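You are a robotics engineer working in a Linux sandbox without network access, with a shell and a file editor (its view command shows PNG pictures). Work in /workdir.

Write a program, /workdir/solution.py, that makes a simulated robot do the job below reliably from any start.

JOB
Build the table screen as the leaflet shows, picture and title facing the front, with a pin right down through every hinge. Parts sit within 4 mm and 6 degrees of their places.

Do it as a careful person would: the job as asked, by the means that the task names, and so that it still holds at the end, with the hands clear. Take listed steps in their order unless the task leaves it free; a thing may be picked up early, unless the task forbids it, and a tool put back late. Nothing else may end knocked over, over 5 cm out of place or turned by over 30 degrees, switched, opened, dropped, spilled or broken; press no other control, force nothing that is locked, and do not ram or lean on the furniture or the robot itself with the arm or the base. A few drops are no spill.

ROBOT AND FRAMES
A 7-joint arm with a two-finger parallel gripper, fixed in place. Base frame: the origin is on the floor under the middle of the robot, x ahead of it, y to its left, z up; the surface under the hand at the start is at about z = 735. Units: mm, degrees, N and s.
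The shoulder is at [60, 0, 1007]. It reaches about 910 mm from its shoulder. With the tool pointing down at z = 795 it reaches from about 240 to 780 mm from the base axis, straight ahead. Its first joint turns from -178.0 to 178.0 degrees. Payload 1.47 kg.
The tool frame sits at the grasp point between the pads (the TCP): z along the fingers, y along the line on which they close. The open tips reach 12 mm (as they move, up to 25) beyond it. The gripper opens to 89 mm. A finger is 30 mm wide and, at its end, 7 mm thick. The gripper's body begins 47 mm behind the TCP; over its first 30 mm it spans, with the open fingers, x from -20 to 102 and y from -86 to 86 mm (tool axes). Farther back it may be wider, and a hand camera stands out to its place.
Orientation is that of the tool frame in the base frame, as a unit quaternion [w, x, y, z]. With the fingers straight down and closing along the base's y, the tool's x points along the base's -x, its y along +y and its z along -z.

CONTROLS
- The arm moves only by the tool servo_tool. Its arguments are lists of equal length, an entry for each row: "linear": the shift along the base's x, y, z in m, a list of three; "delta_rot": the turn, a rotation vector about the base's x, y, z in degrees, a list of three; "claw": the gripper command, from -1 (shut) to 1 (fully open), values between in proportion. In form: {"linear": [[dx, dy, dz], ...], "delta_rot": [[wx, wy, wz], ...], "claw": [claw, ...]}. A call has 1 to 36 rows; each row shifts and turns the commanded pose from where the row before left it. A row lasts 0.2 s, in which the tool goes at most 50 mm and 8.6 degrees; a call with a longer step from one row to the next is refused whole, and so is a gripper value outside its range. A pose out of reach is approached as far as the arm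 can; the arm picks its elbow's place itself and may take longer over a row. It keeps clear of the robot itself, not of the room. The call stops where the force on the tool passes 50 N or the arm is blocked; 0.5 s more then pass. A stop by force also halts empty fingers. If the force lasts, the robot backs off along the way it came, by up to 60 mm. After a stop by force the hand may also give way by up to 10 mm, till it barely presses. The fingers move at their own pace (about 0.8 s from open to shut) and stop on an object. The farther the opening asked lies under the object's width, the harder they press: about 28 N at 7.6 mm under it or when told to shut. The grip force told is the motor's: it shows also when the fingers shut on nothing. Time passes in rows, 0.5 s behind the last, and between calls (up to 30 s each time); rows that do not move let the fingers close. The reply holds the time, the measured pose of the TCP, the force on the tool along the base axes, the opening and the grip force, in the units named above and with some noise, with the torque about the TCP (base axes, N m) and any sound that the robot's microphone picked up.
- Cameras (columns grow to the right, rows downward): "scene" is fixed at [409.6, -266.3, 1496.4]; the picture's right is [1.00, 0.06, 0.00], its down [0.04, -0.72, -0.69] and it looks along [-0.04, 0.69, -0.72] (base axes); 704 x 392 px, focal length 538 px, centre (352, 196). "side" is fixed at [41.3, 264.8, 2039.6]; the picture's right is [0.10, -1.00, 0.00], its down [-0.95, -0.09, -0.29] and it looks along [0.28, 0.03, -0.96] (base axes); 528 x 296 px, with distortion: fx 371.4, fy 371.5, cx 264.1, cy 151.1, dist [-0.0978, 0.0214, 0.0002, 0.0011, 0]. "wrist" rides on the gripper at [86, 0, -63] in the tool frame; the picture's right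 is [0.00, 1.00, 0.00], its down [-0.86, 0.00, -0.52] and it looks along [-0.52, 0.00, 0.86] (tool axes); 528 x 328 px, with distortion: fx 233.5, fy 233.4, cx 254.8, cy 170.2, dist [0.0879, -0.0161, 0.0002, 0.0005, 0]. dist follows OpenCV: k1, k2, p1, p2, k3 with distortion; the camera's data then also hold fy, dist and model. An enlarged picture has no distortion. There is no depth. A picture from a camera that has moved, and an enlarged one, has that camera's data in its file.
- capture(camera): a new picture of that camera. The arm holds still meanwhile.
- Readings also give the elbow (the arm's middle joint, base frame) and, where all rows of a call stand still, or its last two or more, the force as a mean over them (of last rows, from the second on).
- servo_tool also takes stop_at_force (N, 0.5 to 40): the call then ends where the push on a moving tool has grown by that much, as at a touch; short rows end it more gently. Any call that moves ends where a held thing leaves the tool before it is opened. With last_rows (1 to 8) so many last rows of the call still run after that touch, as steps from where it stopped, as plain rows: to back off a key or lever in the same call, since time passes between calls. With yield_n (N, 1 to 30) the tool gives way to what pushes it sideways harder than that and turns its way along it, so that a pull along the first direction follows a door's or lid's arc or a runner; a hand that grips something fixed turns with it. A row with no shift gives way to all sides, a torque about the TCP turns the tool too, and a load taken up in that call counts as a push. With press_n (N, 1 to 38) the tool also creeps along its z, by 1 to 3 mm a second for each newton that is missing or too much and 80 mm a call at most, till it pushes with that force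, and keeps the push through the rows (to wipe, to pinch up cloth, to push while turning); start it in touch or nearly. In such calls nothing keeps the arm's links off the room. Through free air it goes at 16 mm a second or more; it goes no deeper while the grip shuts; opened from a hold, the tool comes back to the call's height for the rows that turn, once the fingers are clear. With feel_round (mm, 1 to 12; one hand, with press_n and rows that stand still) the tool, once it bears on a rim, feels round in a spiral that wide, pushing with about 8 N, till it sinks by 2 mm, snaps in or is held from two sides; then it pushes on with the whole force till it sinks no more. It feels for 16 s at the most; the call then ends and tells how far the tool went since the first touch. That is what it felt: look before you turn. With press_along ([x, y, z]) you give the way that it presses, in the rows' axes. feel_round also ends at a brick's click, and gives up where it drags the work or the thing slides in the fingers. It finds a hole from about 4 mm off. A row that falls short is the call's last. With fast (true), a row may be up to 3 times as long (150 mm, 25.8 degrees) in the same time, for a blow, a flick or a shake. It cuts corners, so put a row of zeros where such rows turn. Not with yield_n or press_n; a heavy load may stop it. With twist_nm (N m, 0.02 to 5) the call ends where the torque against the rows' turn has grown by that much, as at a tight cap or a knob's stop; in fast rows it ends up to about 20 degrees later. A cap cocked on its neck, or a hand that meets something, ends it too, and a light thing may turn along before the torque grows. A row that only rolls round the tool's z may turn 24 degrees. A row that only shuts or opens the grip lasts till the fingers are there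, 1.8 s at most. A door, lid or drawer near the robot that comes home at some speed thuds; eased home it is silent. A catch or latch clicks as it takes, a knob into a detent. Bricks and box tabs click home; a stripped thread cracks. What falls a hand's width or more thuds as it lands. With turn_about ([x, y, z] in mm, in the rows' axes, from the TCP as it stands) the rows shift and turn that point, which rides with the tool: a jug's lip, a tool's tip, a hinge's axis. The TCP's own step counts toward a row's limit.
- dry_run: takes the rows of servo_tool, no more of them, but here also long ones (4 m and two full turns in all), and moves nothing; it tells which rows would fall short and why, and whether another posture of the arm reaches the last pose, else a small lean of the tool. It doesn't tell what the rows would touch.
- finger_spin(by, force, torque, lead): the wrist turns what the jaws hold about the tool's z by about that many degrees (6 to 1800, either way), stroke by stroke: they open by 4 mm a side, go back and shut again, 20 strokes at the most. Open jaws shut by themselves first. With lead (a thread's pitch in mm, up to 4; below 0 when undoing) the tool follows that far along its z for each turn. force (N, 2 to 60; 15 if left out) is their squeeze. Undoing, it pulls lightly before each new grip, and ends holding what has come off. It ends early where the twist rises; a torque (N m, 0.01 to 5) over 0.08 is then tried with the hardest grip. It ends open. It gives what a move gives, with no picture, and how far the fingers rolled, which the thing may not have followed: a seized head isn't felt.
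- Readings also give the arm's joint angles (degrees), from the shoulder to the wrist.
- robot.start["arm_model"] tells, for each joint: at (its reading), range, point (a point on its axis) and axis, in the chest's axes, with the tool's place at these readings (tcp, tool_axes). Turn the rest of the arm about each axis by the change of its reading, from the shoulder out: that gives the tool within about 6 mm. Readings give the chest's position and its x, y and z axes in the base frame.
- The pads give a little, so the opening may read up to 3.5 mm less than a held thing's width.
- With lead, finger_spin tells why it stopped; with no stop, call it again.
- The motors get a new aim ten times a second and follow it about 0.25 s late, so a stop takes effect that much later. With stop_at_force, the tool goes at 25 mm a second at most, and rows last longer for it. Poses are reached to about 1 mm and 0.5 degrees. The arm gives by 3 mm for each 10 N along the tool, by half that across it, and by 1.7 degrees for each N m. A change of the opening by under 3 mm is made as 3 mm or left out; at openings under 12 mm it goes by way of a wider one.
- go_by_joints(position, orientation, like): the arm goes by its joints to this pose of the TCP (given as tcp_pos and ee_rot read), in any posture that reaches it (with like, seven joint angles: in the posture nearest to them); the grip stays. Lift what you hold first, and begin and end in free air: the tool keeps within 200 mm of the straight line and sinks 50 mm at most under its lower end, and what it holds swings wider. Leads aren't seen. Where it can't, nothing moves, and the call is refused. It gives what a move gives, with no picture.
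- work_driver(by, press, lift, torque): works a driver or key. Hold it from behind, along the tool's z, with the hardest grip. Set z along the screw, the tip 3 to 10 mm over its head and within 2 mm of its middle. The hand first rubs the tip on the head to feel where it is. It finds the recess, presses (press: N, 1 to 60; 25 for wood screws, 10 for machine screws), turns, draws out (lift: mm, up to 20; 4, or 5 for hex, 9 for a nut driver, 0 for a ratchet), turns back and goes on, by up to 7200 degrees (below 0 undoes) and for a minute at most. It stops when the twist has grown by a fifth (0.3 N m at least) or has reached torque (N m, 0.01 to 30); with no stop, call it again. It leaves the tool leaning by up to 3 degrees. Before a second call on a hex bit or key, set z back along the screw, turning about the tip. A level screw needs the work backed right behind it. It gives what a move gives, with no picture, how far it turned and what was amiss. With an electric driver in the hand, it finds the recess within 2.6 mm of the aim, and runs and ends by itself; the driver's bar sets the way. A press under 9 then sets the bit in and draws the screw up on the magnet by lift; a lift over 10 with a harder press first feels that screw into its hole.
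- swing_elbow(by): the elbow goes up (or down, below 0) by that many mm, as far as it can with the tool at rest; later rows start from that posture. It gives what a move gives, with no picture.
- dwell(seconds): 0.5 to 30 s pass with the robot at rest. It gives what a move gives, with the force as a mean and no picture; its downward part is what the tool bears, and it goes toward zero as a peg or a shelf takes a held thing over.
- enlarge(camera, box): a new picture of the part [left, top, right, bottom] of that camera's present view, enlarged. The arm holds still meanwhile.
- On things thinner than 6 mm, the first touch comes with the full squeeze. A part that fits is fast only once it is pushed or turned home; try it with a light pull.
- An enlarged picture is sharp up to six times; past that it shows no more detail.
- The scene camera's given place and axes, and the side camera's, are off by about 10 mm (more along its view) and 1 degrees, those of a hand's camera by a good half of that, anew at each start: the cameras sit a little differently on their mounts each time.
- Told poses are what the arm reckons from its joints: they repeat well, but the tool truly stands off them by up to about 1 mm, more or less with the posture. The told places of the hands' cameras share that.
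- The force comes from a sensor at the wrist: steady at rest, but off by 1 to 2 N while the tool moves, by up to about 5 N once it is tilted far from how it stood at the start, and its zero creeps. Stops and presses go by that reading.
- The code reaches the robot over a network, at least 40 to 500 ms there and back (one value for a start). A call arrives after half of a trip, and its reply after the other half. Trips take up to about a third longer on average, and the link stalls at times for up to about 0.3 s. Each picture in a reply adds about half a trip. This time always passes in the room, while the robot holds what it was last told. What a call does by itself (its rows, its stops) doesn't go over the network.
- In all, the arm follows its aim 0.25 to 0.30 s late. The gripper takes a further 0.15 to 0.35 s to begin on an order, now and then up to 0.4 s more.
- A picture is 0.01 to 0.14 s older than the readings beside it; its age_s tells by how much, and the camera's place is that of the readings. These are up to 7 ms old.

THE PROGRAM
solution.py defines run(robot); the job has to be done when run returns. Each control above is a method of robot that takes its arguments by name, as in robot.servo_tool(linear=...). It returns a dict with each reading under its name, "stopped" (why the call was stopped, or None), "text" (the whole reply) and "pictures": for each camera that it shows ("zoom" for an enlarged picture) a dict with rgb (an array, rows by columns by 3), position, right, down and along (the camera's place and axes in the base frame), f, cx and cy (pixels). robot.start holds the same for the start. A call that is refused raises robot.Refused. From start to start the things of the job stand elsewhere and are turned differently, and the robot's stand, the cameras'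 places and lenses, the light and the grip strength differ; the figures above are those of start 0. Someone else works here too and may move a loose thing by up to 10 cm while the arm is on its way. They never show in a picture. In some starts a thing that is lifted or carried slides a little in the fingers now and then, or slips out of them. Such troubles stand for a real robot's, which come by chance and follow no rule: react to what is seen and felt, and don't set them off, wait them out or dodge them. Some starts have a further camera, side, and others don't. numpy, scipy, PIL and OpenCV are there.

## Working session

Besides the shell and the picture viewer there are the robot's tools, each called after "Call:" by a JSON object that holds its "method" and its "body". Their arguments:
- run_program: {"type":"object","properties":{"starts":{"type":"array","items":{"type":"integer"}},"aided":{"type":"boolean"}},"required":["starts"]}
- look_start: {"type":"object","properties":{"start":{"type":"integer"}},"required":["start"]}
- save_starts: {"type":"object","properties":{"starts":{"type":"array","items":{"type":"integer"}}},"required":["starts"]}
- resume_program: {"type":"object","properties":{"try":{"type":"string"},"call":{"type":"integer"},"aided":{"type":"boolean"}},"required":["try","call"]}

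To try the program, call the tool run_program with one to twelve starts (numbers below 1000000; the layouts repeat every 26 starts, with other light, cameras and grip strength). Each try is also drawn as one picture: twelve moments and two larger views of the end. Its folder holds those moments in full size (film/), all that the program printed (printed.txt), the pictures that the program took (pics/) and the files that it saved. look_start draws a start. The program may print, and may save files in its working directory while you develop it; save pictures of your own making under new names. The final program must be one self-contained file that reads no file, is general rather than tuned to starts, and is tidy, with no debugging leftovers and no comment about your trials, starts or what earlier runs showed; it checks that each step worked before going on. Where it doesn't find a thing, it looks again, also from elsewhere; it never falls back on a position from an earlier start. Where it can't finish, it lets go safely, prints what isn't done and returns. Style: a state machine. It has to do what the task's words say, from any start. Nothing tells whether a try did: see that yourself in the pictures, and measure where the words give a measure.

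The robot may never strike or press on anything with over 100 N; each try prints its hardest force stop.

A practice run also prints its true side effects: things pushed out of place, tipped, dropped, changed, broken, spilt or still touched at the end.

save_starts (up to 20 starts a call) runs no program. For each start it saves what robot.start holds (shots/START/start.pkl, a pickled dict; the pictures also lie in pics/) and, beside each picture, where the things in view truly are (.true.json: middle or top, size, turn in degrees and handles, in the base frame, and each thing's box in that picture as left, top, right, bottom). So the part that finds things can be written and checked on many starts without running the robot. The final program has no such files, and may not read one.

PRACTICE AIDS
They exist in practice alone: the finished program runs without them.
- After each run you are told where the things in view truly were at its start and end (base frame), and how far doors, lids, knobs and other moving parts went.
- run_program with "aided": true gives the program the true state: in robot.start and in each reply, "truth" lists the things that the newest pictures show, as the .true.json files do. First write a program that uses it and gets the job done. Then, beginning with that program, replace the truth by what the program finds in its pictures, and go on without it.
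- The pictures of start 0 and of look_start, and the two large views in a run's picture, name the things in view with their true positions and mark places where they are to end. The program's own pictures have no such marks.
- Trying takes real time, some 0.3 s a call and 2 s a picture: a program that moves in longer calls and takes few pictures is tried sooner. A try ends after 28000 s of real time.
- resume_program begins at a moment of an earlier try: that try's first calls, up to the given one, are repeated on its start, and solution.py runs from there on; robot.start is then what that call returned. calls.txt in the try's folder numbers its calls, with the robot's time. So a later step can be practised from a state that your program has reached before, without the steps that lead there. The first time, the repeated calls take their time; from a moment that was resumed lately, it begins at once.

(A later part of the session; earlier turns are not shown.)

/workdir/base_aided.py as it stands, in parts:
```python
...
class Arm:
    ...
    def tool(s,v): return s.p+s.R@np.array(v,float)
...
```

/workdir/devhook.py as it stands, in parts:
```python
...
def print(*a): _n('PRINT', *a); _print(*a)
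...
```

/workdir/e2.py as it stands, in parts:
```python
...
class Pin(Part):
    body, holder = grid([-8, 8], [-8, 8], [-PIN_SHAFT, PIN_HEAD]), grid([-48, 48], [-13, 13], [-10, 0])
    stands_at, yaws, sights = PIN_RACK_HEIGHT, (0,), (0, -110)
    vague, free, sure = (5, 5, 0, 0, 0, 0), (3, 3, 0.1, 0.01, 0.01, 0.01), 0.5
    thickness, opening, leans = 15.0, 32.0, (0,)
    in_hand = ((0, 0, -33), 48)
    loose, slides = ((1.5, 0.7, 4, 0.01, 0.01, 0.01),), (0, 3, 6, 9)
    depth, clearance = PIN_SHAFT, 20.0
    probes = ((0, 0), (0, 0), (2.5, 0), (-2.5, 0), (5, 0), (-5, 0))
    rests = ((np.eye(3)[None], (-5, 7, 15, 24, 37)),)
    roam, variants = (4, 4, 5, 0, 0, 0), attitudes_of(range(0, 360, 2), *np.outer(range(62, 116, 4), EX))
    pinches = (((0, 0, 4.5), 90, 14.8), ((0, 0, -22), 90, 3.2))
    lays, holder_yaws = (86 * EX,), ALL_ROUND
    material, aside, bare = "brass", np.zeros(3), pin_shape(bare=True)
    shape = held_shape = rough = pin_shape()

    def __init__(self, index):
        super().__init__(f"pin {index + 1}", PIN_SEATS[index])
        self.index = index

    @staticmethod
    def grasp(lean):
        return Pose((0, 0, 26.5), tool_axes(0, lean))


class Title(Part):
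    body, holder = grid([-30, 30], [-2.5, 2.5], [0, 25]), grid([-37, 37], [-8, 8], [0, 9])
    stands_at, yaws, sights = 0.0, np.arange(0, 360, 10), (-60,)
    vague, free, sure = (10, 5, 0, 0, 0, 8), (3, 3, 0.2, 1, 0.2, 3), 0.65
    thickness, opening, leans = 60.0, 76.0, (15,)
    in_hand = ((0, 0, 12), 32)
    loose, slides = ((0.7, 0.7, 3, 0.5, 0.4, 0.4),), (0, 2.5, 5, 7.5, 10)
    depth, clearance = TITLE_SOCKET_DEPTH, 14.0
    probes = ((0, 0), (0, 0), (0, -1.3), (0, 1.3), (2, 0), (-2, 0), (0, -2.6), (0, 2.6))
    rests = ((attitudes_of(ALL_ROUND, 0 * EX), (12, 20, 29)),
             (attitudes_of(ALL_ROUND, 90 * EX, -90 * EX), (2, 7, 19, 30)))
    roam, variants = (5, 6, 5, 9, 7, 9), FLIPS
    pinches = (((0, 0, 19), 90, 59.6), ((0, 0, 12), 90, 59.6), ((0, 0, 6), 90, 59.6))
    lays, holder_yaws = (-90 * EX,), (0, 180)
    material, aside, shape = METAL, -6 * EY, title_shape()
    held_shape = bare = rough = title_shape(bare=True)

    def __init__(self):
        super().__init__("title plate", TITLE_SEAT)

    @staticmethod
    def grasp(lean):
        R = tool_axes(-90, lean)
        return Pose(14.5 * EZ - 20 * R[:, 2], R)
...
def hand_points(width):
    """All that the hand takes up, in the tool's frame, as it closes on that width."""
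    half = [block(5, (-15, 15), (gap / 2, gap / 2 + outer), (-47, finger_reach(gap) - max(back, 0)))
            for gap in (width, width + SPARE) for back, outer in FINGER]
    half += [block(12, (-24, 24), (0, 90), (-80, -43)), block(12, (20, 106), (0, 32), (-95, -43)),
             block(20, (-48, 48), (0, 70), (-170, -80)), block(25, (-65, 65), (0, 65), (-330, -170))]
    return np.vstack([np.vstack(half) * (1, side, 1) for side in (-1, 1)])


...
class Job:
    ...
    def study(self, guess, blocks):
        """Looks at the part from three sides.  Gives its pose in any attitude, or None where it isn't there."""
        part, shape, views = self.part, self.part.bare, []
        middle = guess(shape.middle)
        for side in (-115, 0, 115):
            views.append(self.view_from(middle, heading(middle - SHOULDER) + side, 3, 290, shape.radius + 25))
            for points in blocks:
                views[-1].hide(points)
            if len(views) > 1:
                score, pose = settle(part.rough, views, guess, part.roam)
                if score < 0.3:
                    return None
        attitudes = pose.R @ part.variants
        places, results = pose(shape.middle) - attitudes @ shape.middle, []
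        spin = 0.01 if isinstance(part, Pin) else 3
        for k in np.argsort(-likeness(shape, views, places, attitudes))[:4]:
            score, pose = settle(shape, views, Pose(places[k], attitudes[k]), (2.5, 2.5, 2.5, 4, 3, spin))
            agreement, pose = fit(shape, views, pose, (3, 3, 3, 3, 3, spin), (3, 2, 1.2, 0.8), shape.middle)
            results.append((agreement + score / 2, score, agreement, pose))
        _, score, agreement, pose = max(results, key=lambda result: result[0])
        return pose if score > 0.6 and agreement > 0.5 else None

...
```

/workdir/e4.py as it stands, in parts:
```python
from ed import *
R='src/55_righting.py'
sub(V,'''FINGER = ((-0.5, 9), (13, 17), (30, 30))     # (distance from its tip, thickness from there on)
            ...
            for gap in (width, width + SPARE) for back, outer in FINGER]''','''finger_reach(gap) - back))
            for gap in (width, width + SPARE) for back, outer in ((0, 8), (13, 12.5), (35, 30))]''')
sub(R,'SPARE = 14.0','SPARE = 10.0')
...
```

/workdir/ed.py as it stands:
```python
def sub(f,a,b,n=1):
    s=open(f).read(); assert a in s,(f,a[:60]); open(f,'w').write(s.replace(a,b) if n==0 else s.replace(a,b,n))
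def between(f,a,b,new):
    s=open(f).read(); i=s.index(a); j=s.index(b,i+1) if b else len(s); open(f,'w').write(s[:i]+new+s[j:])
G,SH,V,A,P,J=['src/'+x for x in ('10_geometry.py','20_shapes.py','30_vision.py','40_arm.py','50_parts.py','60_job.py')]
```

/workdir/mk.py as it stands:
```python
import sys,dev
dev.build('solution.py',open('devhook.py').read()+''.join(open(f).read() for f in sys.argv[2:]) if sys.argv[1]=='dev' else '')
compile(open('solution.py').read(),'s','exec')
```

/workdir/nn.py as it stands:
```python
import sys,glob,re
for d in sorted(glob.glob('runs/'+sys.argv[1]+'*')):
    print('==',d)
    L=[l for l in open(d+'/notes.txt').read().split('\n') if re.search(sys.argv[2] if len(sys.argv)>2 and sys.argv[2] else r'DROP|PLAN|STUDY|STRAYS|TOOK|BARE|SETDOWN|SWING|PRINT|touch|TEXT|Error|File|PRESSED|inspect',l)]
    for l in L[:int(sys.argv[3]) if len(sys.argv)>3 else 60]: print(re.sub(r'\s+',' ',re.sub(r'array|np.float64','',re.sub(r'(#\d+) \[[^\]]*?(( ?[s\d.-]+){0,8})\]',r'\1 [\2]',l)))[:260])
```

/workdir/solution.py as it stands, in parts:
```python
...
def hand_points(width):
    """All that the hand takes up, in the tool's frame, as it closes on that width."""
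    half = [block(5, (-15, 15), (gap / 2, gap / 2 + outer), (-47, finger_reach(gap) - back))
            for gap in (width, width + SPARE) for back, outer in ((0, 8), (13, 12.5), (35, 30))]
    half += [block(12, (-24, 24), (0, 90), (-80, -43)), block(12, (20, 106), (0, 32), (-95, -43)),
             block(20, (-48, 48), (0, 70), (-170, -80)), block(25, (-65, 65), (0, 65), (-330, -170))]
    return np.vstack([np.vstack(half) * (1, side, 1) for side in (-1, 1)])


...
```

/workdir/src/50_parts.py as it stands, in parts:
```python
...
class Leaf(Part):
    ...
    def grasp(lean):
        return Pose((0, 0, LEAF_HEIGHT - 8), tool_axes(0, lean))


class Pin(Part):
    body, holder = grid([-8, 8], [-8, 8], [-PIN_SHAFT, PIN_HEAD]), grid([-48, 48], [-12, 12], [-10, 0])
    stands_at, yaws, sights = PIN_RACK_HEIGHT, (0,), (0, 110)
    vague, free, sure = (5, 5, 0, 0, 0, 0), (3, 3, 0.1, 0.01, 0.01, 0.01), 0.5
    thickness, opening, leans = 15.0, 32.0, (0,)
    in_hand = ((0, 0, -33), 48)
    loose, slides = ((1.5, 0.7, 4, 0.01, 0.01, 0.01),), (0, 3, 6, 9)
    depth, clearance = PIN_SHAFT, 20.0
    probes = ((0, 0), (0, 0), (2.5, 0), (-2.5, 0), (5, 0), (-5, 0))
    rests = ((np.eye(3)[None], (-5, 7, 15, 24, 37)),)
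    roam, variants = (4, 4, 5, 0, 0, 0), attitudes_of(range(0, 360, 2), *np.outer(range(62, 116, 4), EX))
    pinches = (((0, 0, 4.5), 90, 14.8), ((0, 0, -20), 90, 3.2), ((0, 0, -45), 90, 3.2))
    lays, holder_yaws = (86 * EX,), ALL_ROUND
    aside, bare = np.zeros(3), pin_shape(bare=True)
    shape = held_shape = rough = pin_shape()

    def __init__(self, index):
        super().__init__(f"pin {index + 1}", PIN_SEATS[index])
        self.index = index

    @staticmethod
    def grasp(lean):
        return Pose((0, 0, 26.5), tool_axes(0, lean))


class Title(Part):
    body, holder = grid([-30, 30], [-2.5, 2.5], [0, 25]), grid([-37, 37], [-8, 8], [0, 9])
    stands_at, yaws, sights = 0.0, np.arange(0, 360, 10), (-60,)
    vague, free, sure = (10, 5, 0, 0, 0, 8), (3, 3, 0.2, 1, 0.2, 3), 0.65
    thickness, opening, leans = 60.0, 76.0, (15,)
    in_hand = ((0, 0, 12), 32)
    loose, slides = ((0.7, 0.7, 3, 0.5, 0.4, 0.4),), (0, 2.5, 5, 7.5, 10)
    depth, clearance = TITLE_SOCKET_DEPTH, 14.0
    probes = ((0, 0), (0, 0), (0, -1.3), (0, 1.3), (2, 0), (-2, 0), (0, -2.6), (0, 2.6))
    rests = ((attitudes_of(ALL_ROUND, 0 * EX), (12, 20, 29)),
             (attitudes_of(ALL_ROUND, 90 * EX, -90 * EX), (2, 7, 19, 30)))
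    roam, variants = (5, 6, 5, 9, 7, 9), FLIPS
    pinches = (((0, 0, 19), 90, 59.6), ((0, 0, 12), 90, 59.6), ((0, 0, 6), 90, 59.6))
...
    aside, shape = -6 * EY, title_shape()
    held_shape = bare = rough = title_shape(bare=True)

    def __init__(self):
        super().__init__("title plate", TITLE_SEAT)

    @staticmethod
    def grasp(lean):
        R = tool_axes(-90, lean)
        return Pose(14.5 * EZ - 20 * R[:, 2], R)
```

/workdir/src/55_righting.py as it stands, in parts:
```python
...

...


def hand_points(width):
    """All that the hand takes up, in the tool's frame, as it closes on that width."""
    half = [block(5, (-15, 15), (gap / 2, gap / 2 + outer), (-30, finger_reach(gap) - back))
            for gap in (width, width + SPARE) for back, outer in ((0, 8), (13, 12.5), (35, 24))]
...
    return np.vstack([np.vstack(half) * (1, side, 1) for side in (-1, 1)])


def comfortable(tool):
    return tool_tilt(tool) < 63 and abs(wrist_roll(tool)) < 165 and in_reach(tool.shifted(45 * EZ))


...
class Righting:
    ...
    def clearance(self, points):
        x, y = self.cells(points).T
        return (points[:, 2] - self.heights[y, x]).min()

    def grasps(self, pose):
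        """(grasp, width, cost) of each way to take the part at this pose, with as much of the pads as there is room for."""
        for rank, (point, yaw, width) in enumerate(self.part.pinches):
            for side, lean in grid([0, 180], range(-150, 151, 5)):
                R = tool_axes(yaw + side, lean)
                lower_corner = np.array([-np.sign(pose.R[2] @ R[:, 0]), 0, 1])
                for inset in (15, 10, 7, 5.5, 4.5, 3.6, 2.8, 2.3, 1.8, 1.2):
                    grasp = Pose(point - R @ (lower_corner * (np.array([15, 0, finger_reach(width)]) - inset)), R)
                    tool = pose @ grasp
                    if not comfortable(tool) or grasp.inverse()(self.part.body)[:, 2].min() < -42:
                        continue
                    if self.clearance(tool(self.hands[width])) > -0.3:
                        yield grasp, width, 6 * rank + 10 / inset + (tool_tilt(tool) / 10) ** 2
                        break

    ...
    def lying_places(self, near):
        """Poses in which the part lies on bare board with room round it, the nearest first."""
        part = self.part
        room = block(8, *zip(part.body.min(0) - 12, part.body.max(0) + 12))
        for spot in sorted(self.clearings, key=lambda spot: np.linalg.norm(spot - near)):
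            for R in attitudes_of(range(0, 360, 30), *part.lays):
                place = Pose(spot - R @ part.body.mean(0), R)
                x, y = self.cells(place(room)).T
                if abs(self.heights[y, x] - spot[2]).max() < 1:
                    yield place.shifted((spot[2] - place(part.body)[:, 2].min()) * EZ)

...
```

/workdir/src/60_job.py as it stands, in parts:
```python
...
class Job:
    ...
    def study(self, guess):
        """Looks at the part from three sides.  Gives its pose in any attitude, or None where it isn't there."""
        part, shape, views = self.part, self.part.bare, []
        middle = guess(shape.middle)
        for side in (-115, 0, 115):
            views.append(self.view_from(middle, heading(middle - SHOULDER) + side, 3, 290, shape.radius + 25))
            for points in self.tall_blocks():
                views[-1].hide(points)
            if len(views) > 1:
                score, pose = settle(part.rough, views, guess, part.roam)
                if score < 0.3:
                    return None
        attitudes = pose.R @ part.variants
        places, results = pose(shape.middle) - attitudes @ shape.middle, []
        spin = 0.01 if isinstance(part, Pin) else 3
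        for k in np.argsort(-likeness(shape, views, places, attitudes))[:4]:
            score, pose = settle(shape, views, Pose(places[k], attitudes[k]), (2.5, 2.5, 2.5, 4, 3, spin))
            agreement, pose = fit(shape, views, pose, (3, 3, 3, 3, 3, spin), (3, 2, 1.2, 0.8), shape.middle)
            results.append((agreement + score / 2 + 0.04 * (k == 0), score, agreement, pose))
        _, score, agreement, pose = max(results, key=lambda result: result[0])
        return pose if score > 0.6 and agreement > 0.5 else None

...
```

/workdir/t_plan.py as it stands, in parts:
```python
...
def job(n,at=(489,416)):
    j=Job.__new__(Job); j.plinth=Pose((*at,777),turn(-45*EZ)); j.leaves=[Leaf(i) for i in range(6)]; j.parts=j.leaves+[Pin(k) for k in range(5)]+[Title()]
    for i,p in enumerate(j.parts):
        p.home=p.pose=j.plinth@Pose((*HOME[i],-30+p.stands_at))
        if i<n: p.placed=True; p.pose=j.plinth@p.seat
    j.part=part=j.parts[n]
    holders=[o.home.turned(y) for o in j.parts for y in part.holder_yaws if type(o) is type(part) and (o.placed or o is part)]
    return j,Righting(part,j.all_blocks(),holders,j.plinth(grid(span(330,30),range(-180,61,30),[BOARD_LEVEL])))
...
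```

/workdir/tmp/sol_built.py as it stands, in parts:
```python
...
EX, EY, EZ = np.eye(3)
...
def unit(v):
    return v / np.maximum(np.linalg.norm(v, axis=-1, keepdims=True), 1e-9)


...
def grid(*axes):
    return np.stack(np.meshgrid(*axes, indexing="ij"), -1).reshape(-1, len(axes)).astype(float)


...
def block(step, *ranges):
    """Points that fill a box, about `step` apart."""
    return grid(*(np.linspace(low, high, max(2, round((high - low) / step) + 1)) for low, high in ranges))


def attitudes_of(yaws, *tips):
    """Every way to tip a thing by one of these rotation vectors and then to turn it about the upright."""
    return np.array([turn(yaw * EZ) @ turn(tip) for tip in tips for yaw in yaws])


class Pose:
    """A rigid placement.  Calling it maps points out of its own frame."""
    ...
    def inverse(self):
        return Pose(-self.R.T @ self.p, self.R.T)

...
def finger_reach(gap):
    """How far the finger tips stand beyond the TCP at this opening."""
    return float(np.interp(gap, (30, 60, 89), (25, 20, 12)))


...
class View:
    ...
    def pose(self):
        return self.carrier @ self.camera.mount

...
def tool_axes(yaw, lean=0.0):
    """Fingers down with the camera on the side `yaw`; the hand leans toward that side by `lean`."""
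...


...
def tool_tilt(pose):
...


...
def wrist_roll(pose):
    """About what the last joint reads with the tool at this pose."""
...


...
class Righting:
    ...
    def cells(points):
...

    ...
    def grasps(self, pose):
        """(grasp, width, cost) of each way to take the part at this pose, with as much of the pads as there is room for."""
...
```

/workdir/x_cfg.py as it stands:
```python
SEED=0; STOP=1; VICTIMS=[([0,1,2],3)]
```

View /workdir/tmp/a.png

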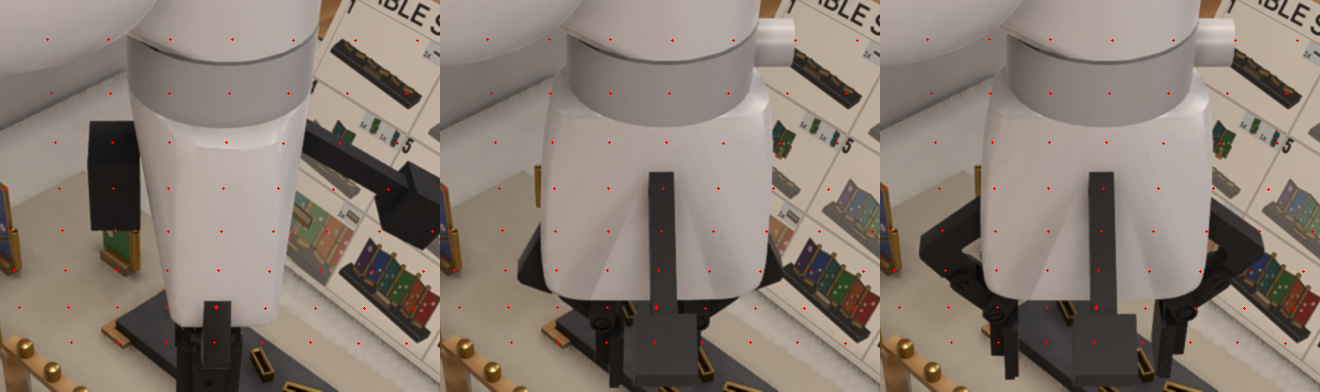

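```bash
cd /workdir && cat > e5.py <<'E'
from ed import *
R='src/55_righting.py'
between(R,'    half += [block(12','    return np.vstack([np.vstack(half)','''    half += [block(10, (-14, 14), (0, width / 2 + 50), (-80, -28)),                                # linkage
             block(12, (-27, 27), (0, 53), (-90, -45)), block(14, (-41, 41), (0, 55), (-170, -90)),    # palm
             block(10, (66, 105), (0, 19), (-90, -45)), block(10, (30, 80), (0, 8), (-130, -70)),      # camera
             block(12, (-63, -40), (0, 25), (-150, -78)), block(25, (-60, 60), (0, 60), (-330, -170))]
''')
sub(R,'(-47, finger_reach(gap) - back)','(-30, finger_reach(gap) - back)')
sub(R,'((0, 8), (13, 12.5), (35, 30))','((0, 8), (13, 12.5), (35, 24))')
sub(P,'lays, holder_yaws = (-90 * EX,), (0, 180)','lays, holder_yaws = (-90 * EX, 90 * EX), (0, 180)')
sub(P,'[-13, 13], [-10, 0]','[-12, 12], [-10, 0]')
sub(J,'results.append((agreement + score / 2, score','results.append((agreement + score / 2 + 0.04 * (k == 0), score')
E
python3 e5.py; python3 t_plan2.py "range(6)" 10 > tmp/o1 & python3 t_plan2.py "[8,10,10,11,11]" 12 > tmp/o2; wait; cat tmp/o1 tmp/o2
```

```text
purple leaf [  36.2 -101.5] -171 [90.  0.  0.] 34 None 1.0s
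blue leaf [-262.9  -46. ] 102 [90.  0.  0.] 0 None 0.4s
blue leaf [-235.3  -64.8] -54 [90.  0.  0.] 11 None 0.9s
blue leaf [-330.2   19.7] 94 [90.  0.  0.] 33 None 1.3s
blue leaf [-209.3  -86.5] 155 [-90.  -0.  -0.] 0 None 0.6s
blue leaf [-251.6  -55.8] 118 [90.  0.  0.] 1 None 0.8s
blue leaf [-249.1  -45.9] 138 [-90.  -0.  -0.] 24 None 0.9s
blue leaf [-223.1  -63.1] -61 [90.  0.  0.] 1 None 0.8s
blue leaf [-272.2  -49.6] -89 [-90.  -0.  -0.] 4 None 0.9s
green leaf [ -79.2 -110.1] -12 [-90.  -0.  -0.] 0 None 0.6s
green leaf [-211.1  -88.9] 174 [-90.  -0.  -0.] 0 None 0.6s
orange leaf [-79.1 -92.3] 11 [-90.  -0.  -0.] 0 None 0.6s
orange leaf [-116.6  -95.6] 15 [-90.  -0.  -0.] 0 None 0.6s
red leaf [157.6  83.2] 12 [ 0. 90.  0.] 0 None 0.3s
Counter({('Leaf', 'direct'): 27, ('Leaf', 'lying'): 19, ('Leaf', 'none'): 14})
pin 3 [-129.2 -138.8] 173 [86.  0.  0.] 0 None 0.4s
pin 3 [ -52.8 -133.7] -12 [86.  0.  0.] 0 None 0.4s
pin 5 [-110.2 -135.3] -1 [86.  0.  0.] 0 None 0.4s
pin 5 [ -83.4 -138.9] 1 [86.  0.  0.] 0 None 0.4s
pin 5 [  34.  -134.6] 5 [86.  0.  0.] 0 None 0.4s
pin 5 [-171.3 -141.6] -168 [86.  0.  0.] 0 None 0.4s
title plate [  29.8 -119.2] 142 [90.  0.  0.] 0 None 0.4s
title plate [  17.3 -129.3] 135 [-90.  -0.  -0.] 0 None 0.4s
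title plate [  78.4 -126.9] -169 [90.  0.  0.] 0 None 0.4s
title plate [  3.8 -91.1] 64 [90.  0.  0.] 9 60 tilt 15->15 [153.2 -77.9 -27.5] lying short 0.0 11.4s
title plate [ -18.7 -105.6] -62 [90.  0.  0.] 23 60 tilt 5->5 [153.2 -77.9 -27.5] lying short 0.0 10.3s
title plate [ -2.4 -85.1] -3 [-90.  -0.  -0.] 0 None 0.4s
Counter({('Pin', 'direct'): 19, ('Title', 'lying'): 17, ('Pin', 'lying'): 11, ('Pin', 'none'): 6, ('Title', 'none'): 4, ('Title', 'direct'): 3})
```

```bash
cd /workdir && cat > e6.py <<'E'
from ed import *
R='src/55_righting.py'
sub(R,'part.body.min(0) - 12, part.body.max(0) + 12','part.body.min(0) - 4, part.body.max(0) + 4')
sub(R,'''        part = self.part
        room = block(8,''','''        part, attitudes = self.part, attitudes_of(range(0, 360, 30), *self.part.lays)
        room = block(8,''')
sub(R,'for R in attitudes_of(range(0, 360, 30), *part.lays):','for R in attitudes:')
sub(R,'''                    if not comfortable(tool) or grasp.inverse()(self.part.body)[:, 2].min() < -42:
                        continue
''','''                    if comfortable(tool) and grasp.inverse()(self.part.body)[:, 2].min() > -42 \\
                            and self.clearance(tool(self.hands[width])) > -0.3:
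''')
sub(R,'''                    if self.clearance(tool(self.hands[width])) > -0.3:
''','')
sub(R,'''                lower_corner = np.array''','''                if tool_tilt(pose @ Pose(R=R)) > MOST_TILT:
                    continue
                lower_corner = np.array''')
sub(R,'tool_tilt(tool) < 63','tool_tilt(tool) <= MOST_TILT')
sub(R,'''SPARE = 10.0    # by this much the fingers open wider than a fallen part
''','''SPARE = 10.0        # by this much the fingers open wider than a fallen part
MOST_TILT = 63.0    # of the hand
''')
E
python3 e6.py; python3 t_plan2.py "range(6)" 10 > tmp/o1 & python3 t_plan2.py "[8,10,10,11,11]" 12 > tmp/o2; wait; cat tmp/o1 tmp/o2 | grep -v " 0 None"; echo 'SEED=1; STOP=1; VICTIMS=[([1,2,3],3)]' > x_cfg.py; python3 mk.py dev x_fall.py x_cfg.py
```

```text
Counter({('Leaf', 'direct'): 27, ('Leaf', 'lying'): 26, ('Leaf', 'none'): 7})
title plate [-18.6 -81.5] 46 [-90.  -0.  -0.] 6 60 tilt 15->15 [153.2 -77.9 -27.5] lying short 0.2 12.0s
title plate [  3.8 -91.1] 64 [90.  0.  0.] 9 60 tilt 10->10 [111.2 -81.2 -27.5] lying short 2.4 18.1s
title plate [  11.1 -117.4] -86 [-90.  -0.  -0.] 13 60 tilt 0->0 [ 77.9 -86.8 -27.5] lying short 1.1 13.0s
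title plate [ -18.7 -105.6] -62 [90.  0.  0.] 23 60 tilt 10->10 [111.2 -81.2 -27.5] lying short 0.6 20.8s
Counter({('Pin', 'direct'): 19, ('Title', 'lying'): 17, ('Pin', 'lying'): 11, ('Pin', 'none'): 6, ('Title', 'none'): 4, ('Title', 'direct'): 3})
```

Call:
{"method": "run_program", "body": {"starts": [52,54], "aided": true}}

```text
start 52: the program ran to its end; ended at 610 s after 250 calls; force stops 0; side effects: none; picture: runs/024_start52/film.png
truly, at the start (base frame, mm): purple screen leaf middle [563.0, 130.0, 803.0], turned -45.0 degrees; blue screen leaf middle [210.0, 603.0, 803.0], turned -45.0 degrees; teal screen leaf middle [680.0, 133.0, 803.0], turned -45.0 degrees; green screen leaf middle [334.0, 607.0, 803.0], turned -45.0 degrees; orange screen leaf middle [206.0, 486.0, 803.0], turned -45.0 degrees; red screen leaf middle [677.0, 263.0, 803.0], turned -45.0 degrees; hinge pin middle [268.0, 392.0, 797.0], turned -45.0 degrees; hinge pin middle [295.0, 366.0, 797.0], turned -45.0 degrees; hinge pin middle [322.0, 339.0, 797.0], turned -45.0 degrees; hinge pin middle [349.0, 312.0, 797.0], turned -45.0 degrees; hinge pin middle [375.0, 285.0, 797.0], turned -45.0 degrees; title plate middle [461.0, 211.0, 759.0], turned -45.0 degrees; screen board middle [450.0, 377.0, 782.0], turned -45.0 degrees; slate plinth middle [489.0, 416.0, 762.0], turned -45.0 degrees
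truly, at the end (base frame, mm): purple screen leaf middle [410.0, 510.0, 821.0], turned -70.0 degrees; blue screen leaf middle [444.0, 478.0, 821.0], turned -20.0 degrees; teal screen leaf middle [643.0, 298.0, 760.0], turned 138.0 degrees; green screen leaf middle [334.0, 607.0, 803.0], turned -45.0 degrees; orange screen leaf middle [206.0, 486.0, 803.0], turned -45.0 degrees; red screen leaf middle [681.0, 267.0, 803.0], turned -45.0 degrees; hinge pin middle [268.0, 392.0, 797.0], turned -45.0 degrees; hinge pin middle [295.0, 366.0, 797.0], turned -45.0 degrees; hinge pin middle [322.0, 339.0, 797.0], turned -45.0 degrees; hinge pin middle [349.0, 312.0, 797.0], turned -45.0 degrees; hinge pin middle [375.0, 285.0, 797.0], turned -45.0 degrees; title plate middle [461.0, 211.0, 759.0], turned -45.0 degrees; slate plinth middle [489.0, 416.0, 762.0], turned -45.0 degrees; screen board middle [450.0, 377.0, 782.0], turned -45.0 degrees; screen leaflet middle [665.0, 590.0, 868.0], turned -50.0 degrees; yellow duster middle [891.0, 335.0, 751.0], its own corners [[929.0, 336.0, 736.0], [923.0, 408.0, 744.0], [906.0, 375.0, 762.0], [895.0, 215.0, 736.0]], 30% lying open
carry: dropped
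carry: stopped in row 7: the held thing left the tool; the commanded pose is now the measured one
carry: dropped
There is no room to take the teal leaf.
Not done: teal leaf, green leaf, orange leaf, red leaf, pin 1, pin 2, pin 3, pin 4, pin 5, title plate

start 54: the program ran to its end; ended at 304 s after 130 calls; force stops 0; side effects: none; picture: runs/024_start54/film.png
truly, at the start (base frame, mm): purple screen leaf middle [563.0, 130.0, 803.0], turned -45.0 degrees; blue screen leaf middle [210.0, 603.0, 803.0], turned -45.0 degrees; teal screen leaf middle [680.0, 133.0, 803.0], turned -45.0 degrees; green screen leaf middle [334.0, 607.0, 803.0], turned -45.0 degrees; orange screen leaf middle [206.0, 486.0, 803.0], turned -45.0 degrees; red screen leaf middle [677.0, 263.0, 803.0], turned -45.0 degrees; hinge pin middle [268.0, 392.0, 797.0], turned -45.0 degrees; hinge pin middle [295.0, 366.0, 797.0], turned -45.0 degrees; hinge pin middle [322.0, 339.0, 797.0], turned -45.0 degrees; hinge pin middle [349.0, 312.0, 797.0], turned -45.0 degrees; hinge pin middle [375.0, 285.0, 797.0], turned -45.0 degrees; title plate middle [461.0, 211.0, 759.0], turned -45.0 degrees
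truly, at the end (base frame, mm): purple screen leaf middle [410.0, 510.0, 821.0], turned -70.0 degrees; blue screen leaf middle [446.0, 377.0, 764.0], turned 56.0 degrees; teal screen leaf middle [680.0, 133.0, 803.0], turned -45.0 degrees; green screen leaf middle [334.0, 607.0, 803.0], turned -45.0 degrees; orange screen leaf middle [206.0, 486.0, 803.0], turned -45.0 degrees; red screen leaf middle [677.0, 263.0, 803.0], turned -45.0 degrees; hinge pin middle [268.0, 392.0, 797.0], turned -45.0 degrees; hinge pin middle [295.0, 366.0, 797.0], turned -45.0 degrees; hinge pin middle [322.0, 339.0, 797.0], turned -45.0 degrees; hinge pin middle [349.0, 312.0, 797.0], turned -45.0 degrees; hinge pin middle [375.0, 285.0, 797.0], turned -45.0 degrees; title plate middle [461.0, 211.0, 759.0], turned -45.0 degrees; screen board middle [450.0, 377.0, 782.0], turned -45.0 degrees; slate plinth middle [489.0, 416.0, 762.0], turned -45.0 degrees
carry: dropped
There is no room to take the blue leaf.
Not done: blue leaf, teal leaf, green leaf, orange leaf, red leaf, pin 1, pin 2, pin 3, pin 4, pin 5, title plate
```

```bash
cd /workdir && python3 nn.py 024 '' 45
```

```text
== runs/024_start52
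 137.1 DROP blue leaf [-216.8 -40.1 129.6]
 140.3 TEXT ['heard: thud'] [59.6, 28.1, 8.9, 71.7, -4.5, 82.9, 109.7]
 142.3 PRINT carry: dropped
 168.2 STUDY blue leaf #22 [s0.03] [-329.6 -65.4 32.2] None 
 212.4 STRAYS #30 [0.24] [(-144, -60, -8), (-148, -60, -7), (-196, -64, 62), (-164, -80, 10)]
 243.7 STUDY blue leaf #33 [ s1.46 0.79 s1.27 0.68 s0.92 0.58 s0.77 0.51] [-144. -60. -8.] (([-145.6, -58.2, -14.4]), 89.5, ([1., 0., 0.]), ([-0. , -0.4, 0.9])) TRUE [ 0. -0.5 1.1] tilt 90
 294.3 PLAN 54.8 q [ 4.5 23.7 49.1] tilt 49 -> 45 [ 250.2 -150.5 -29.9] short 0.0 cost 74
 304.9 SWING tilt 49 roll -104 [55.2, 0.1, -9.1, 114.0, 55.9, 58.1, -128.2]
 323.8 TOOK gap 55.1 [53.0, 25.8, -4.7, 120.7, 83.1, 45.5, -165.8]
 335.7 SWING tilt 45 roll 134 [16.0, -19.3, -8.3, 135.1, 43.8, 34.7, 111.2]
 343.9 BARE #44 [0.91 0.93 0.66 0.48] slid [-0.3 0.3 -0.1 -0.9 0.2 0.1] TRUE [-0.7 0.3 0.4] tilt 1
 362.6 SETDOWN blue leaf [ 250.2 -150.5 -29.9] 0
 379.5 STUDY blue leaf #47 [ s1.31 0.82 s1.27 0.72 s0.76 0.46 s0.80 0.44] [ 250.2 -150.5 32.1] (([ 250.1, -144.2, 31.8]), 6.5, ([0. , 0.1, 1. ]), ([-0. , -1. , 0.1])) TRUE [-0.8 0.4 0.3] tilt 6
 393.1 TEXT ['stopped in row 7: the held thing left the tool; the commanded pose is now the measured one'] [-7.9, 9.1, 24.7, 104.2, -4.2, 67.5, -116.7]
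 393.1 PRINT carry: stopped in row 7: the held thing left the tool; the commanded pose is now the measured one
 428.1 STUDY blue leaf #52 [ s1.31 0.81 s1.29 0.70 s0.76 0.45 s0.80 0.49] [ 249.9 -151.2 32.2] (([ 249.6, -144.2, 31.8]), 6.4, ([0. , 0.1, 1. ]), ([ 0. , -1. , 0.1])) TRUE [-1.3 0.4 0.3] tilt 6
 463.1 touch at [1.1 0.5 3. ] aim [0.5 0.5 6. ]
 494.4 DROP teal leaf [ 77.8 -5.2 129.9]
 497.9 TEXT ['heard: thud'] [39.3, 26.0, -2.7, 75.1, 0.1, 79.4, 78.9]
 500.4 PRINT carry: dropped
 528.0 STUDY teal leaf #59 [s0.12] [335.7 -65.6 32.2] None 
 578.4 STRAYS #67 [0.29] [(196, 12, -8), (216, -8, 32), (188, 36, -26), (188, 12, -7)]
 606.9 STUDY teal leaf #70 [ s1.28 0.72 s1.11 0.66 s0.84 0.52 s0.71 0.44] [196. 12. -8.] (([192.3, 20.2, -16.5]), 89.7, ([ 0., -1., 0.]), ([-0.3, -0. , -0.9])) TRUE [-1.3 -0.1 1.6] tilt 90
 606.9 PRINT There is no room to take the teal leaf.
 610.1 PRINT Not done: teal leaf, green leaf, orange leaf, red leaf, pin 1, pin 2, pin 3, pin 4, pin 5, title plate
== runs/024_start54
 143.0 DROP blue leaf [-107.1 -12.2 131. ]
 146.2 TEXT ['heard: thud'] [49.8, 29.8, 9.1, 68.4, -6.5, 85.8, 105.3]
 148.2 PRINT carry: dropped
 172.6 STUDY blue leaf #22 [s0.02] [-329.4 -65.3 32.1] None 
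 219.8 STRAYS #30 [0.29] [(4, -56, -18), (4, -64, -7), (32, -76, 10), (-12, -72, 4)]
 250.5 STUDY blue leaf #33 [ s1.47 0.74 s1.22 0.67 s1.01 0.57 s0.81 0.52] [ 4. -56. -18.] (([ 2.3, -57.3, -12.5]), 86.2, ([1. , 0.1, 0.1]), ([ 0. , -0.5, 0.9])) TRUE [-1.4 -1.4 1.9] tilt 86
 301.0 PRINT There is no room to take the blue leaf.
 303.8 PRINT Not done: blue leaf, teal leaf, green leaf, orange leaf, red leaf, pin 1, pin 2, pin 3, pin 4, pin 5, title plate
```

```bash
cd /workdir && cat > t_p3.py <<'E'
from t_plan import *
for n,m,z,y in ((1,(2.3,-57.3,-12.5),(1,.07,.066),(0,-.5,.87)),(2,(192.3,20.2,-16.5),(0,-1,0),(-.33,0,-.94))):
    j,r=job(n); z=unit(np.array(z,float)); x=unit(np.cross(y,z)); R=np.c_[x,np.cross(z,x),z]; pose=j.plinth@Pose(np.array(m)-R@(62*EZ),R)
    best=[]
    for point,yaw,width in j.part.pinches:
        for side,lean in grid([0,180],range(-150,151,5)):
            R=tool_axes(yaw+side,lean); lc=np.array([-np.sign(pose.R[2]@R[:,0]),0,1])
            for inset in (3.6,2.3):
                g=Pose(point-R@(lc*(np.array([15,0,finger_reach(width)])-inset)),R); t=pose@g
                if tool_tilt(t)>63: continue
                P=t(r.hands[width]); xx,yy=r.cells(P).T; c=P[:,2]-r.heights[yy,xx]; k=c.argmin()
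                best.append((round(c[k],1),point,side,lean,inset,comfortable(t),round(wrist_roll(t)),r.hands[width][k],j.plinth.inverse()(P[k])))
    for b in sorted(best,key=lambda b:-b[0])[:5]: print(*b)
    print(len(list(r.grasps(pose))))
E
python3 t_p3.py; echo 'SEED=1; STOP=None; VICTIMS=[([6,7,8,9,10],2),([11],1)]' > x_cfg.py; python3 mk.py dev x_fall.py x_cfg.py
```

```text
-2.9 (4.5, 0, 45) 0.0 40.0 2.3 True -130 [-15.  -40.4  18.7] [ -9.8 -88.5 -32.9]
-3.0 (4.5, 0, 45) 0.0 35.0 2.3 True -133 [-15.  -40.4  18.7] [-10.  -88.4 -33. ]
-3.1 (4.5, 0, 45) 0.0 30.0 2.3 True -136 [-15.  -40.4  18.7] [-10.2 -88.4 -33.1]
-3.5 (-4.5, 0, 98) 0.0 55.0 2.3 True -127 [-15.  -40.4  18.7] [ 44.2 -92.7 -33.5]
-3.5 (-4.5, 0, 98) 180.0 -55.0 2.3 True 53 [15.  40.4 18.7] [ 44.2 -92.7 -33.5]
0
-2.5 (-4.5, 0, 98) 0.0 -70.0 2.3 True 153 [ 15.  -35.4  20.9] [229.  -17.2 -32.5]
-2.6 (-4.5, 0, 98) 0.0 -65.0 2.3 True 153 [ 15.  -35.4  20.9] [228.9 -16.9 -32.6]
-2.7 (-4.5, 0, 98) 0.0 -60.0 2.3 True 154 [ 15.  -35.4  20.9] [228.9 -16.6 -32.7]
-2.7 (-4.5, 0, 98) 0.0 -55.0 2.3 True 154 [ 15.  -35.4  20.9] [228.9 -16.4 -32.7]
-2.8 (-4.5, 0, 98) 180.0 50.0 2.3 True -26 [-15.   40.4  18.7] [234.1 -17.5 -32.8]
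0
```

Call:
{"method": "run_program", "body": {"starts": [55,56,57], "aided": true}}

```text
start 55: the program ran to its end; ended at 841 s after 376 calls; force stops 0; side effects: none; picture: runs/025_start55/film.png
truly, at the start (base frame, mm): purple screen leaf middle [528.0, 165.0, 803.0], turned -45.0 degrees; blue screen leaf middle [175.0, 639.0, 803.0], turned -45.0 degrees; teal screen leaf middle [645.0, 168.0, 803.0], turned -45.0 degrees; green screen leaf middle [298.0, 642.0, 803.0], turned -45.0 degrees; orange screen leaf middle [171.0, 522.0, 803.0], turned -45.0 degrees; red screen leaf middle [642.0, 299.0, 803.0], turned -45.0 degrees; hinge pin middle [233.0, 428.0, 797.0], turned -45.0 degrees; hinge pin middle [260.0, 401.0, 797.0], turned -45.0 degrees; hinge pin middle [286.0, 374.0, 797.0], turned -45.0 degrees; hinge pin middle [313.0, 347.0, 797.0], turned -45.0 degrees; hinge pin middle [340.0, 320.0, 797.0], turned -45.0 degrees; title plate middle [426.0, 246.0, 759.0], turned -45.0 degrees; screen board middle [415.0, 412.0, 782.0], turned -45.0 degrees
truly, at the end (base frame, mm): purple screen leaf middle [374.0, 545.0, 821.0], turned -70.0 degrees; blue screen leaf middle [409.0, 513.0, 821.0], turned -20.0 degrees; teal screen leaf middle [445.0, 477.0, 821.0], turned -70.0 degrees; green screen leaf middle [481.0, 442.0, 821.0], turned -20.0 degrees; orange screen leaf middle [516.0, 406.0, 821.0], turned -70.0 degrees; red screen leaf middle [548.0, 371.0, 821.0], turned -20.0 degrees; hinge pin middle [296.0, 412.0, 752.0], turned -145.0 degrees; hinge pin middle [343.0, 485.0, 752.0], turned -123.0 degrees; hinge pin middle [383.0, 523.0, 845.0], turned -46.0 degrees; hinge pin middle [455.0, 451.0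, 845.0], turned -45.0 degrees; hinge pin middle [436.0, 504.0, 845.0], turned -45.0 degrees; title plate middle [426.0, 246.0, 759.0], turned -45.0 degrees; screen board middle [415.0, 412.0, 782.0], turned -45.0 degrees; slate plinth middle [454.0, 451.0, 762.0], turned -45.0 degrees
truly, parts that move: pencil tin lid turns from 0 (shut) to 110 (open) degrees: -0 at the start, -0 to -0 on the way, -0 at the end
carry: dropped
carry: dropped
There is no room to take the pin 4.
Not done: pin 4, pin 5, title plate

start 56: the program ran to its end; ended at 936 s after 455 calls; force stops 0; side effects: none; picture: runs/025_start56/film.png
truly, at the start (base frame, mm): purple screen leaf middle [599.0, 94.0, 803.0], turned -45.0 degrees; blue screen leaf middle [245.0, 568.0, 803.0], turned -45.0 degrees; teal screen leaf middle [716.0, 98.0, 803.0], turned -45.0 degrees; green screen leaf middle [369.0, 571.0, 803.0], turned -45.0 degrees; orange screen leaf middle [242.0, 451.0, 803.0], turned -45.0 degrees; red screen leaf middle [712.0, 228.0, 803.0], turned -45.0 degrees; hinge pin middle [303.0, 357.0, 797.0], turned -45.0 degrees; hinge pin middle [330.0, 330.0, 797.0], turned -45.0 degrees; hinge pin middle [357.0, 303.0, 797.0], turned -45.0 degrees; hinge pin middle [384.0, 276.0, 797.0], turned -45.0 degrees; hinge pin middle [411.0, 250.0, 797.0], turned -45.0 degrees; title plate middle [496.0, 175.0, 759.0], turned -45.0 degrees; screen board middle [486.0, 342.0, 782.0], turned -45.0 degrees; slate plinth middle [525.0, 380.0, 762.0], turned -45.0 degrees
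truly, at the end (base frame, mm): purple screen leaf middle [445.0, 474.0, 821.0], turned -70.0 degrees; blue screen leaf middle [479.0, 443.0, 821.0], turned -19.0 degrees; teal screen leaf middle [515.0, 407.0, 821.0], turned -71.0 degrees; green screen leaf middle [551.0, 371.0, 821.0], turned -19.0 degrees; orange screen leaf middle [587.0, 335.0, 821.0], turned -71.0 degrees; red screen leaf middle [619.0, 301.0, 821.0], turned -20.0 degrees; hinge pin middle [453.0, 452.0, 845.0], turned -44.0 degrees; hinge pin middle [578.0, 361.0, 845.0], turned -45.0 degrees; hinge pin middle [506.0, 433.0, 845.0], turned -45.0 degrees; hinge pin middle [525.0, 380.0, 845.0], turned -45.0 degrees; hinge pin middle [380.0, 333.0, 752.0], turned 62.0 degrees; title plate middle [496.0, 175.0, 759.0], turned -45.0 degrees; screen board middle [486.0, 342.0, 782.0], turned -45.0 degrees; slate plinth middle [525.0, 380.0, 762.0], turned -45.0 degrees
carry: dropped
carry: dropped
There is no room to take the pin 5.
Not done: pin 5, title plate

start 57: the program ran to its end; ended at 1101 s after 561 calls; force stops 0; side effects: none; picture: runs/025_start57/film.png
truly, at the start (base frame, mm): purple screen leaf middle [599.0, 165.0, 803.0], turned -45.0 degrees; blue screen leaf middle [245.0, 639.0, 803.0], turned -45.0 degrees; teal screen leaf middle [716.0, 168.0, 803.0], turned -45.0 degrees; green screen leaf middle [369.0, 642.0, 803.0], turned -45.0 degrees; orange screen leaf middle [242.0, 522.0, 803.0], turned -45.0 degrees; red screen leaf middle [712.0, 299.0, 803.0], turned -45.0 degrees; hinge pin middle [303.0, 428.0, 797.0], turned -45.0 degrees; hinge pin middle [330.0, 401.0, 797.0], turned -45.0 degrees; hinge pin middle [357.0, 374.0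, 797.0], turned -45.0 degrees; hinge pin middle [384.0, 347.0, 797.0], turned -45.0 degrees; hinge pin middle [411.0, 320.0, 797.0], turned -45.0 degrees; title plate middle [496.0, 246.0, 759.0], turned -45.0 degrees
truly, at the end (base frame, mm): purple screen leaf middle [445.0, 545.0, 821.0], turned -70.0 degrees; blue screen leaf middle [480.0, 513.0, 821.0], turned -20.0 degrees; teal screen leaf middle [515.0, 477.0, 821.0], turned -70.0 degrees; green screen leaf middle [551.0, 441.0, 821.0], turned -20.0 degrees; orange screen leaf middle [587.0, 406.0, 821.0], turned -70.0 degrees; red screen leaf middle [619.0, 371.0, 821.0], turned -20.0 degrees; hinge pin middle [453.0, 522.0, 845.0], turned -45.0 degrees; hinge pin middle [525.0, 451.0, 845.0], turned -46.0 degrees; hinge pin middle [597.0, 379.0, 845.0], turned 124.0 degrees; hinge pin middle [505.0, 503.0, 845.0], turned -41.0 degrees; hinge pin middle [578.0, 432.0, 845.0], turned -127.0 degrees; title plate middle [496.0, 246.0, 759.0], turned -45.0 degrees; slate plinth middle [525.0, 451.0, 762.0], turned -45.0 degrees; screen board middle [486.0, 412.0, 782.0], turned -45.0 degrees; screen leaflet middle [673.0, 640.0, 868.0], turned -42.0 degrees
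carry: dropped
carry: dropped
carry: dropped
There is no room to take the title plate.
Not done: title plate
```

```bash
cd /workdir && python3 nn.py 025 '' 45
```

```text
== runs/025_start55
 115.6 touch at [0.2 1. 9.1] aim [ 0.2 0.8 12.1]
 497.4 DROP pin 3 [-118.8 -145. 209.1]
 500.6 TEXT ['heard: thud'] [49.3, -2.1, 14.8, 112.5, 0.6, 66.6, 104.7]
 503.0 PRINT carry: dropped
 634.4 DROP pin 4 [ -60.6 -122. 209. ]
 638.0 TEXT ['heard: thud'] [48.5, 2.5, 8.9, 106.5, -0.7, 71.5, 101.3]
 640.1 PRINT carry: dropped
 760.5 STUDY pin 4 #83 [s0.00] [-101.2 -174.4 58. ] None 
 800.3 STRAYS #91 [0.16] [(-48, -152, -23), (-140, -64, -23), (104, -168, -23), (144, -164, -15)]
 815.8 STUDY pin 4 #94 [ s0.82 0.56 s0.82 0.53 s0.81 0.60 s0.80 0.58] [ -48. -152. -23.] (([ -46.3, -151.5, -22. ]), 69.7, ([ 0.9, -0.1, 0.3]), ([-0.3, 0. , 0.9])) TRUE [ 5. 10.6 1.8] tilt 85
 837.4 PRINT There is no room to take the pin 4.
 840.5 PRINT Not done: pin 4, pin 5, title plate
== runs/025_start56
 404.0 DROP pin 2 [-16.4 -80.3 208.8]
 407.2 TEXT ['heard: thud'] [40.3, 7.6, 1.3, 100.5, -3.1, 71.4, 88.0]
 409.3 PRINT carry: dropped
 669.4 STRAYS #83 [0.11] [(-100, -88, -23), (144, -164, -15), (104, -164, -15)]
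 687.0 STUDY pin 5 #86 [ s0.91 0.65 s0.92 0.61 s0.91 0.68 s0.77 0.55] [-100. -88. -23.] (([-98.6, -87.3, -22.1]), 84.0, ([-1. , 0.1, 0.1]), ([ 0.1, -0. , 1. ])) TRUE [0.6 1.2 0.1] tilt 85
 706.8 PLAN 14.8 q [ 0. 19.8 13.3] tilt 44 -> 40 [-102.1 -173.2 52. ] short 12.7 cost 41
 713.9 SWING tilt 44 roll 119 [78.8, 21.1, -14.5, 81.4, -33.7, 99.1, 118.0]
 735.1 TOOK gap 14.8 [76.1, 30.1, -12.1, 98.4, -33.4, 77.2, 132.0]
 742.8 SWING tilt 40 roll 4 [44.4, 33.1, 7.5, 56.9, 0.5, 129.9, 7.2]
 747.5 BARE #88 [0.76 0.77 0.60 0.56] slid [ 0.3 -2.9 -1.6 2.1 -0.9 -0. ] TRUE [ 0.2 2.5 -0.1] tilt 2
 766.0 SETDOWN pin 5 [-102.1 -173.2 52. ] 0
 789.9 DROP pin 5 [ -34.4 -114.2 209.3]
 792.9 TEXT ['heard: thud'] [48.9, -0.2, -6.7, 109.9, -0.4, 68.6, 86.5]
 795.0 PRINT carry: dropped
 887.0 STUDY pin 5 #107 [s0.00] [-102.3 -172.8 58. ] None 
 918.2 STRAYS #115 [0.13] [(-104, -148, -23), (100, -168, -23), (144, -168, -15), (120, -160, 7)]
 933.1 STUDY pin 5 #118 [ s0.82 0.48 s0.81 0.50 s0.81 0.51 s0.78 0.61] [-104. -148. -23.] (([-105.8, -149.4, -24.9]), 67.8, ([-0.9, -0.1, 0.4]), ([0.4, 0. , 0.9])) TRUE [-8.8 13.9 3.4] tilt 85
 933.1 PRINT There is no room to take the pin 5.
 936.2 PRINT Not done: pin 5, title plate
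== runs/025_start57
 398.3 DROP pin 2 [-39.1 -7.5 209.1]
 401.2 TEXT ['heard: thud'] [53.4, 32.7, -7.0, 65.3, 0.4, 79.6, 94.3]
 403.0 PRINT carry: dropped
 495.3 DROP pin 3 [-32.6 -96.1 208.9]
 498.5 TEXT ['heard: thud'] [45.2, 18.0, 5.2, 86.0, -6.2, 79.7, 97.5]
 500.5 PRINT carry: dropped
 661.9 STRAYS #83 [0.20] [(-60, -92, -23), (-72, -36, -6), (104, -168, -23), (144, -164, -15)]
 682.3 STUDY pin 4 #86 [ s0.71 0.62 s0.71 0.62 s0.71 0.61 s0.71 0.62] [-60. -92. -23.] (([-59.7, -90.9, -21.9]), 99.5, ([-0.8, -0.6, -0.2]), ([-0.1, -0.1, 1. ])) TRUE [-0.6 -0.3 0.5] tilt 99
 700.7 PLAN 3.2 q [ 0. 24.2 -44.2] tilt 40 -> 60 [ -64.2 -172.7 52. ] short 70.2 cost 90
 706.5 SWING tilt 40 roll 68 [88.0, 8.0, -32.3, 102.9, -37.2, 57.4, 80.8]
 726.1 TOOK gap 3.2 [85.2, 21.7, -32.8, 115.7, -43.6, 35.0, 97.3]
 732.7 SWING tilt 60 roll 39 [9.3, 42.0, 22.0, 57.2, 31.2, 124.8, 55.2]
 738.1 BARE #91 [0.82 0.76 0.56 0.51] slid [ 0.5 -1.9 0.9 1.4 0.3 -0. ] TRUE [-0.8 0.2 -1. ] tilt 0
 752.5 SETDOWN pin 4 [ 11.8 -172.8 52. ] 0
 882.6 STRAYS #116 [0.21] [(-68, -40, -6), (104, -164, -15), (144, -168, -23), (144, -160, 7)]
 897.0 STUDY pin 5 #119 [ s0.75 0.49 s0.76 0.51 s0.76 0.53 s0.76 0.53] [-68. -40. -6.] (([-68.5, -41.8, -2.6]), 68.8, ([-0.4, 0.8, 0.4]), ([ 0.2, -0.3, 0.9])) TRUE [0.8 1.1 0.9] tilt 72
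 897.0 PLAN 3.2 q [ 0. 19.3 -41.2] tilt 14 -> 55 [-140.1 -172.6 52. ] short 68.4 cost 68
 906.5 SWING tilt 14 roll 158 [63.9, 35.3, -24.9, 52.6, 8.4, 107.1, 151.0]
 926.5 TOOK gap 3.2 [68.9, 35.2, -24.7, 85.2, 8.8, 75.3, 151.0]
 934.8 SWING tilt 55 roll 29 [12.1, 61.2, 56.4, 29.8, 0.0, 138.0, 62.7]
 940.2 BARE #120 [0.65 0.45 0.49 0.27] slid [ 0.9 -1.4 2.2 1. 0.6 -0. ] TRUE [-1. 2.3 -1.1] tilt 3
 944.7 touch at [ -89.3 -172.9 31. ] aim [ 0.2 0.3 10.7]
 947.3 BARE #121 [0.72 0.59 0.43 0.40] slid [ 1. -1.1 2.2 0.7 0.7 -0.1] TRUE [-1.4 1.1 -1.2] tilt 2
 951.5 touch at [ -89.5 -172.7 31. ] aim [-0. 0.2 10.7]
 954.1 BARE #122 [0.53 0.62 0.44 0.42] slid [ 1.2 -0.4 2.1 -0. 0.9 -0. ] TRUE [-1. 1.2 -1.2] tilt 3
 969.5 SETDOWN pin 5 [ 11.8 -172.8 52. ] 0
1062.0 DROP title plate [ 123.3 -165.5 11.8]
1068.6 PRINT carry: dropped
1098.1 STUDY title plate #137 [ s0.93 0.40 s0.56 0.78 s0.61 0.83 s0.85 0.46] [ 3.6 -35. -0.7] (([ 0. , -30.9, -0.3]), 15.2, ([-0. , -0.3, 1. ]), ([-0. , -1. , -0.3])) TRUE [-124.5 133.4 16.5] tilt 0
1098.1 PRINT There is no room to take the title plate.
1100.7 PRINT Not done: title plate
```

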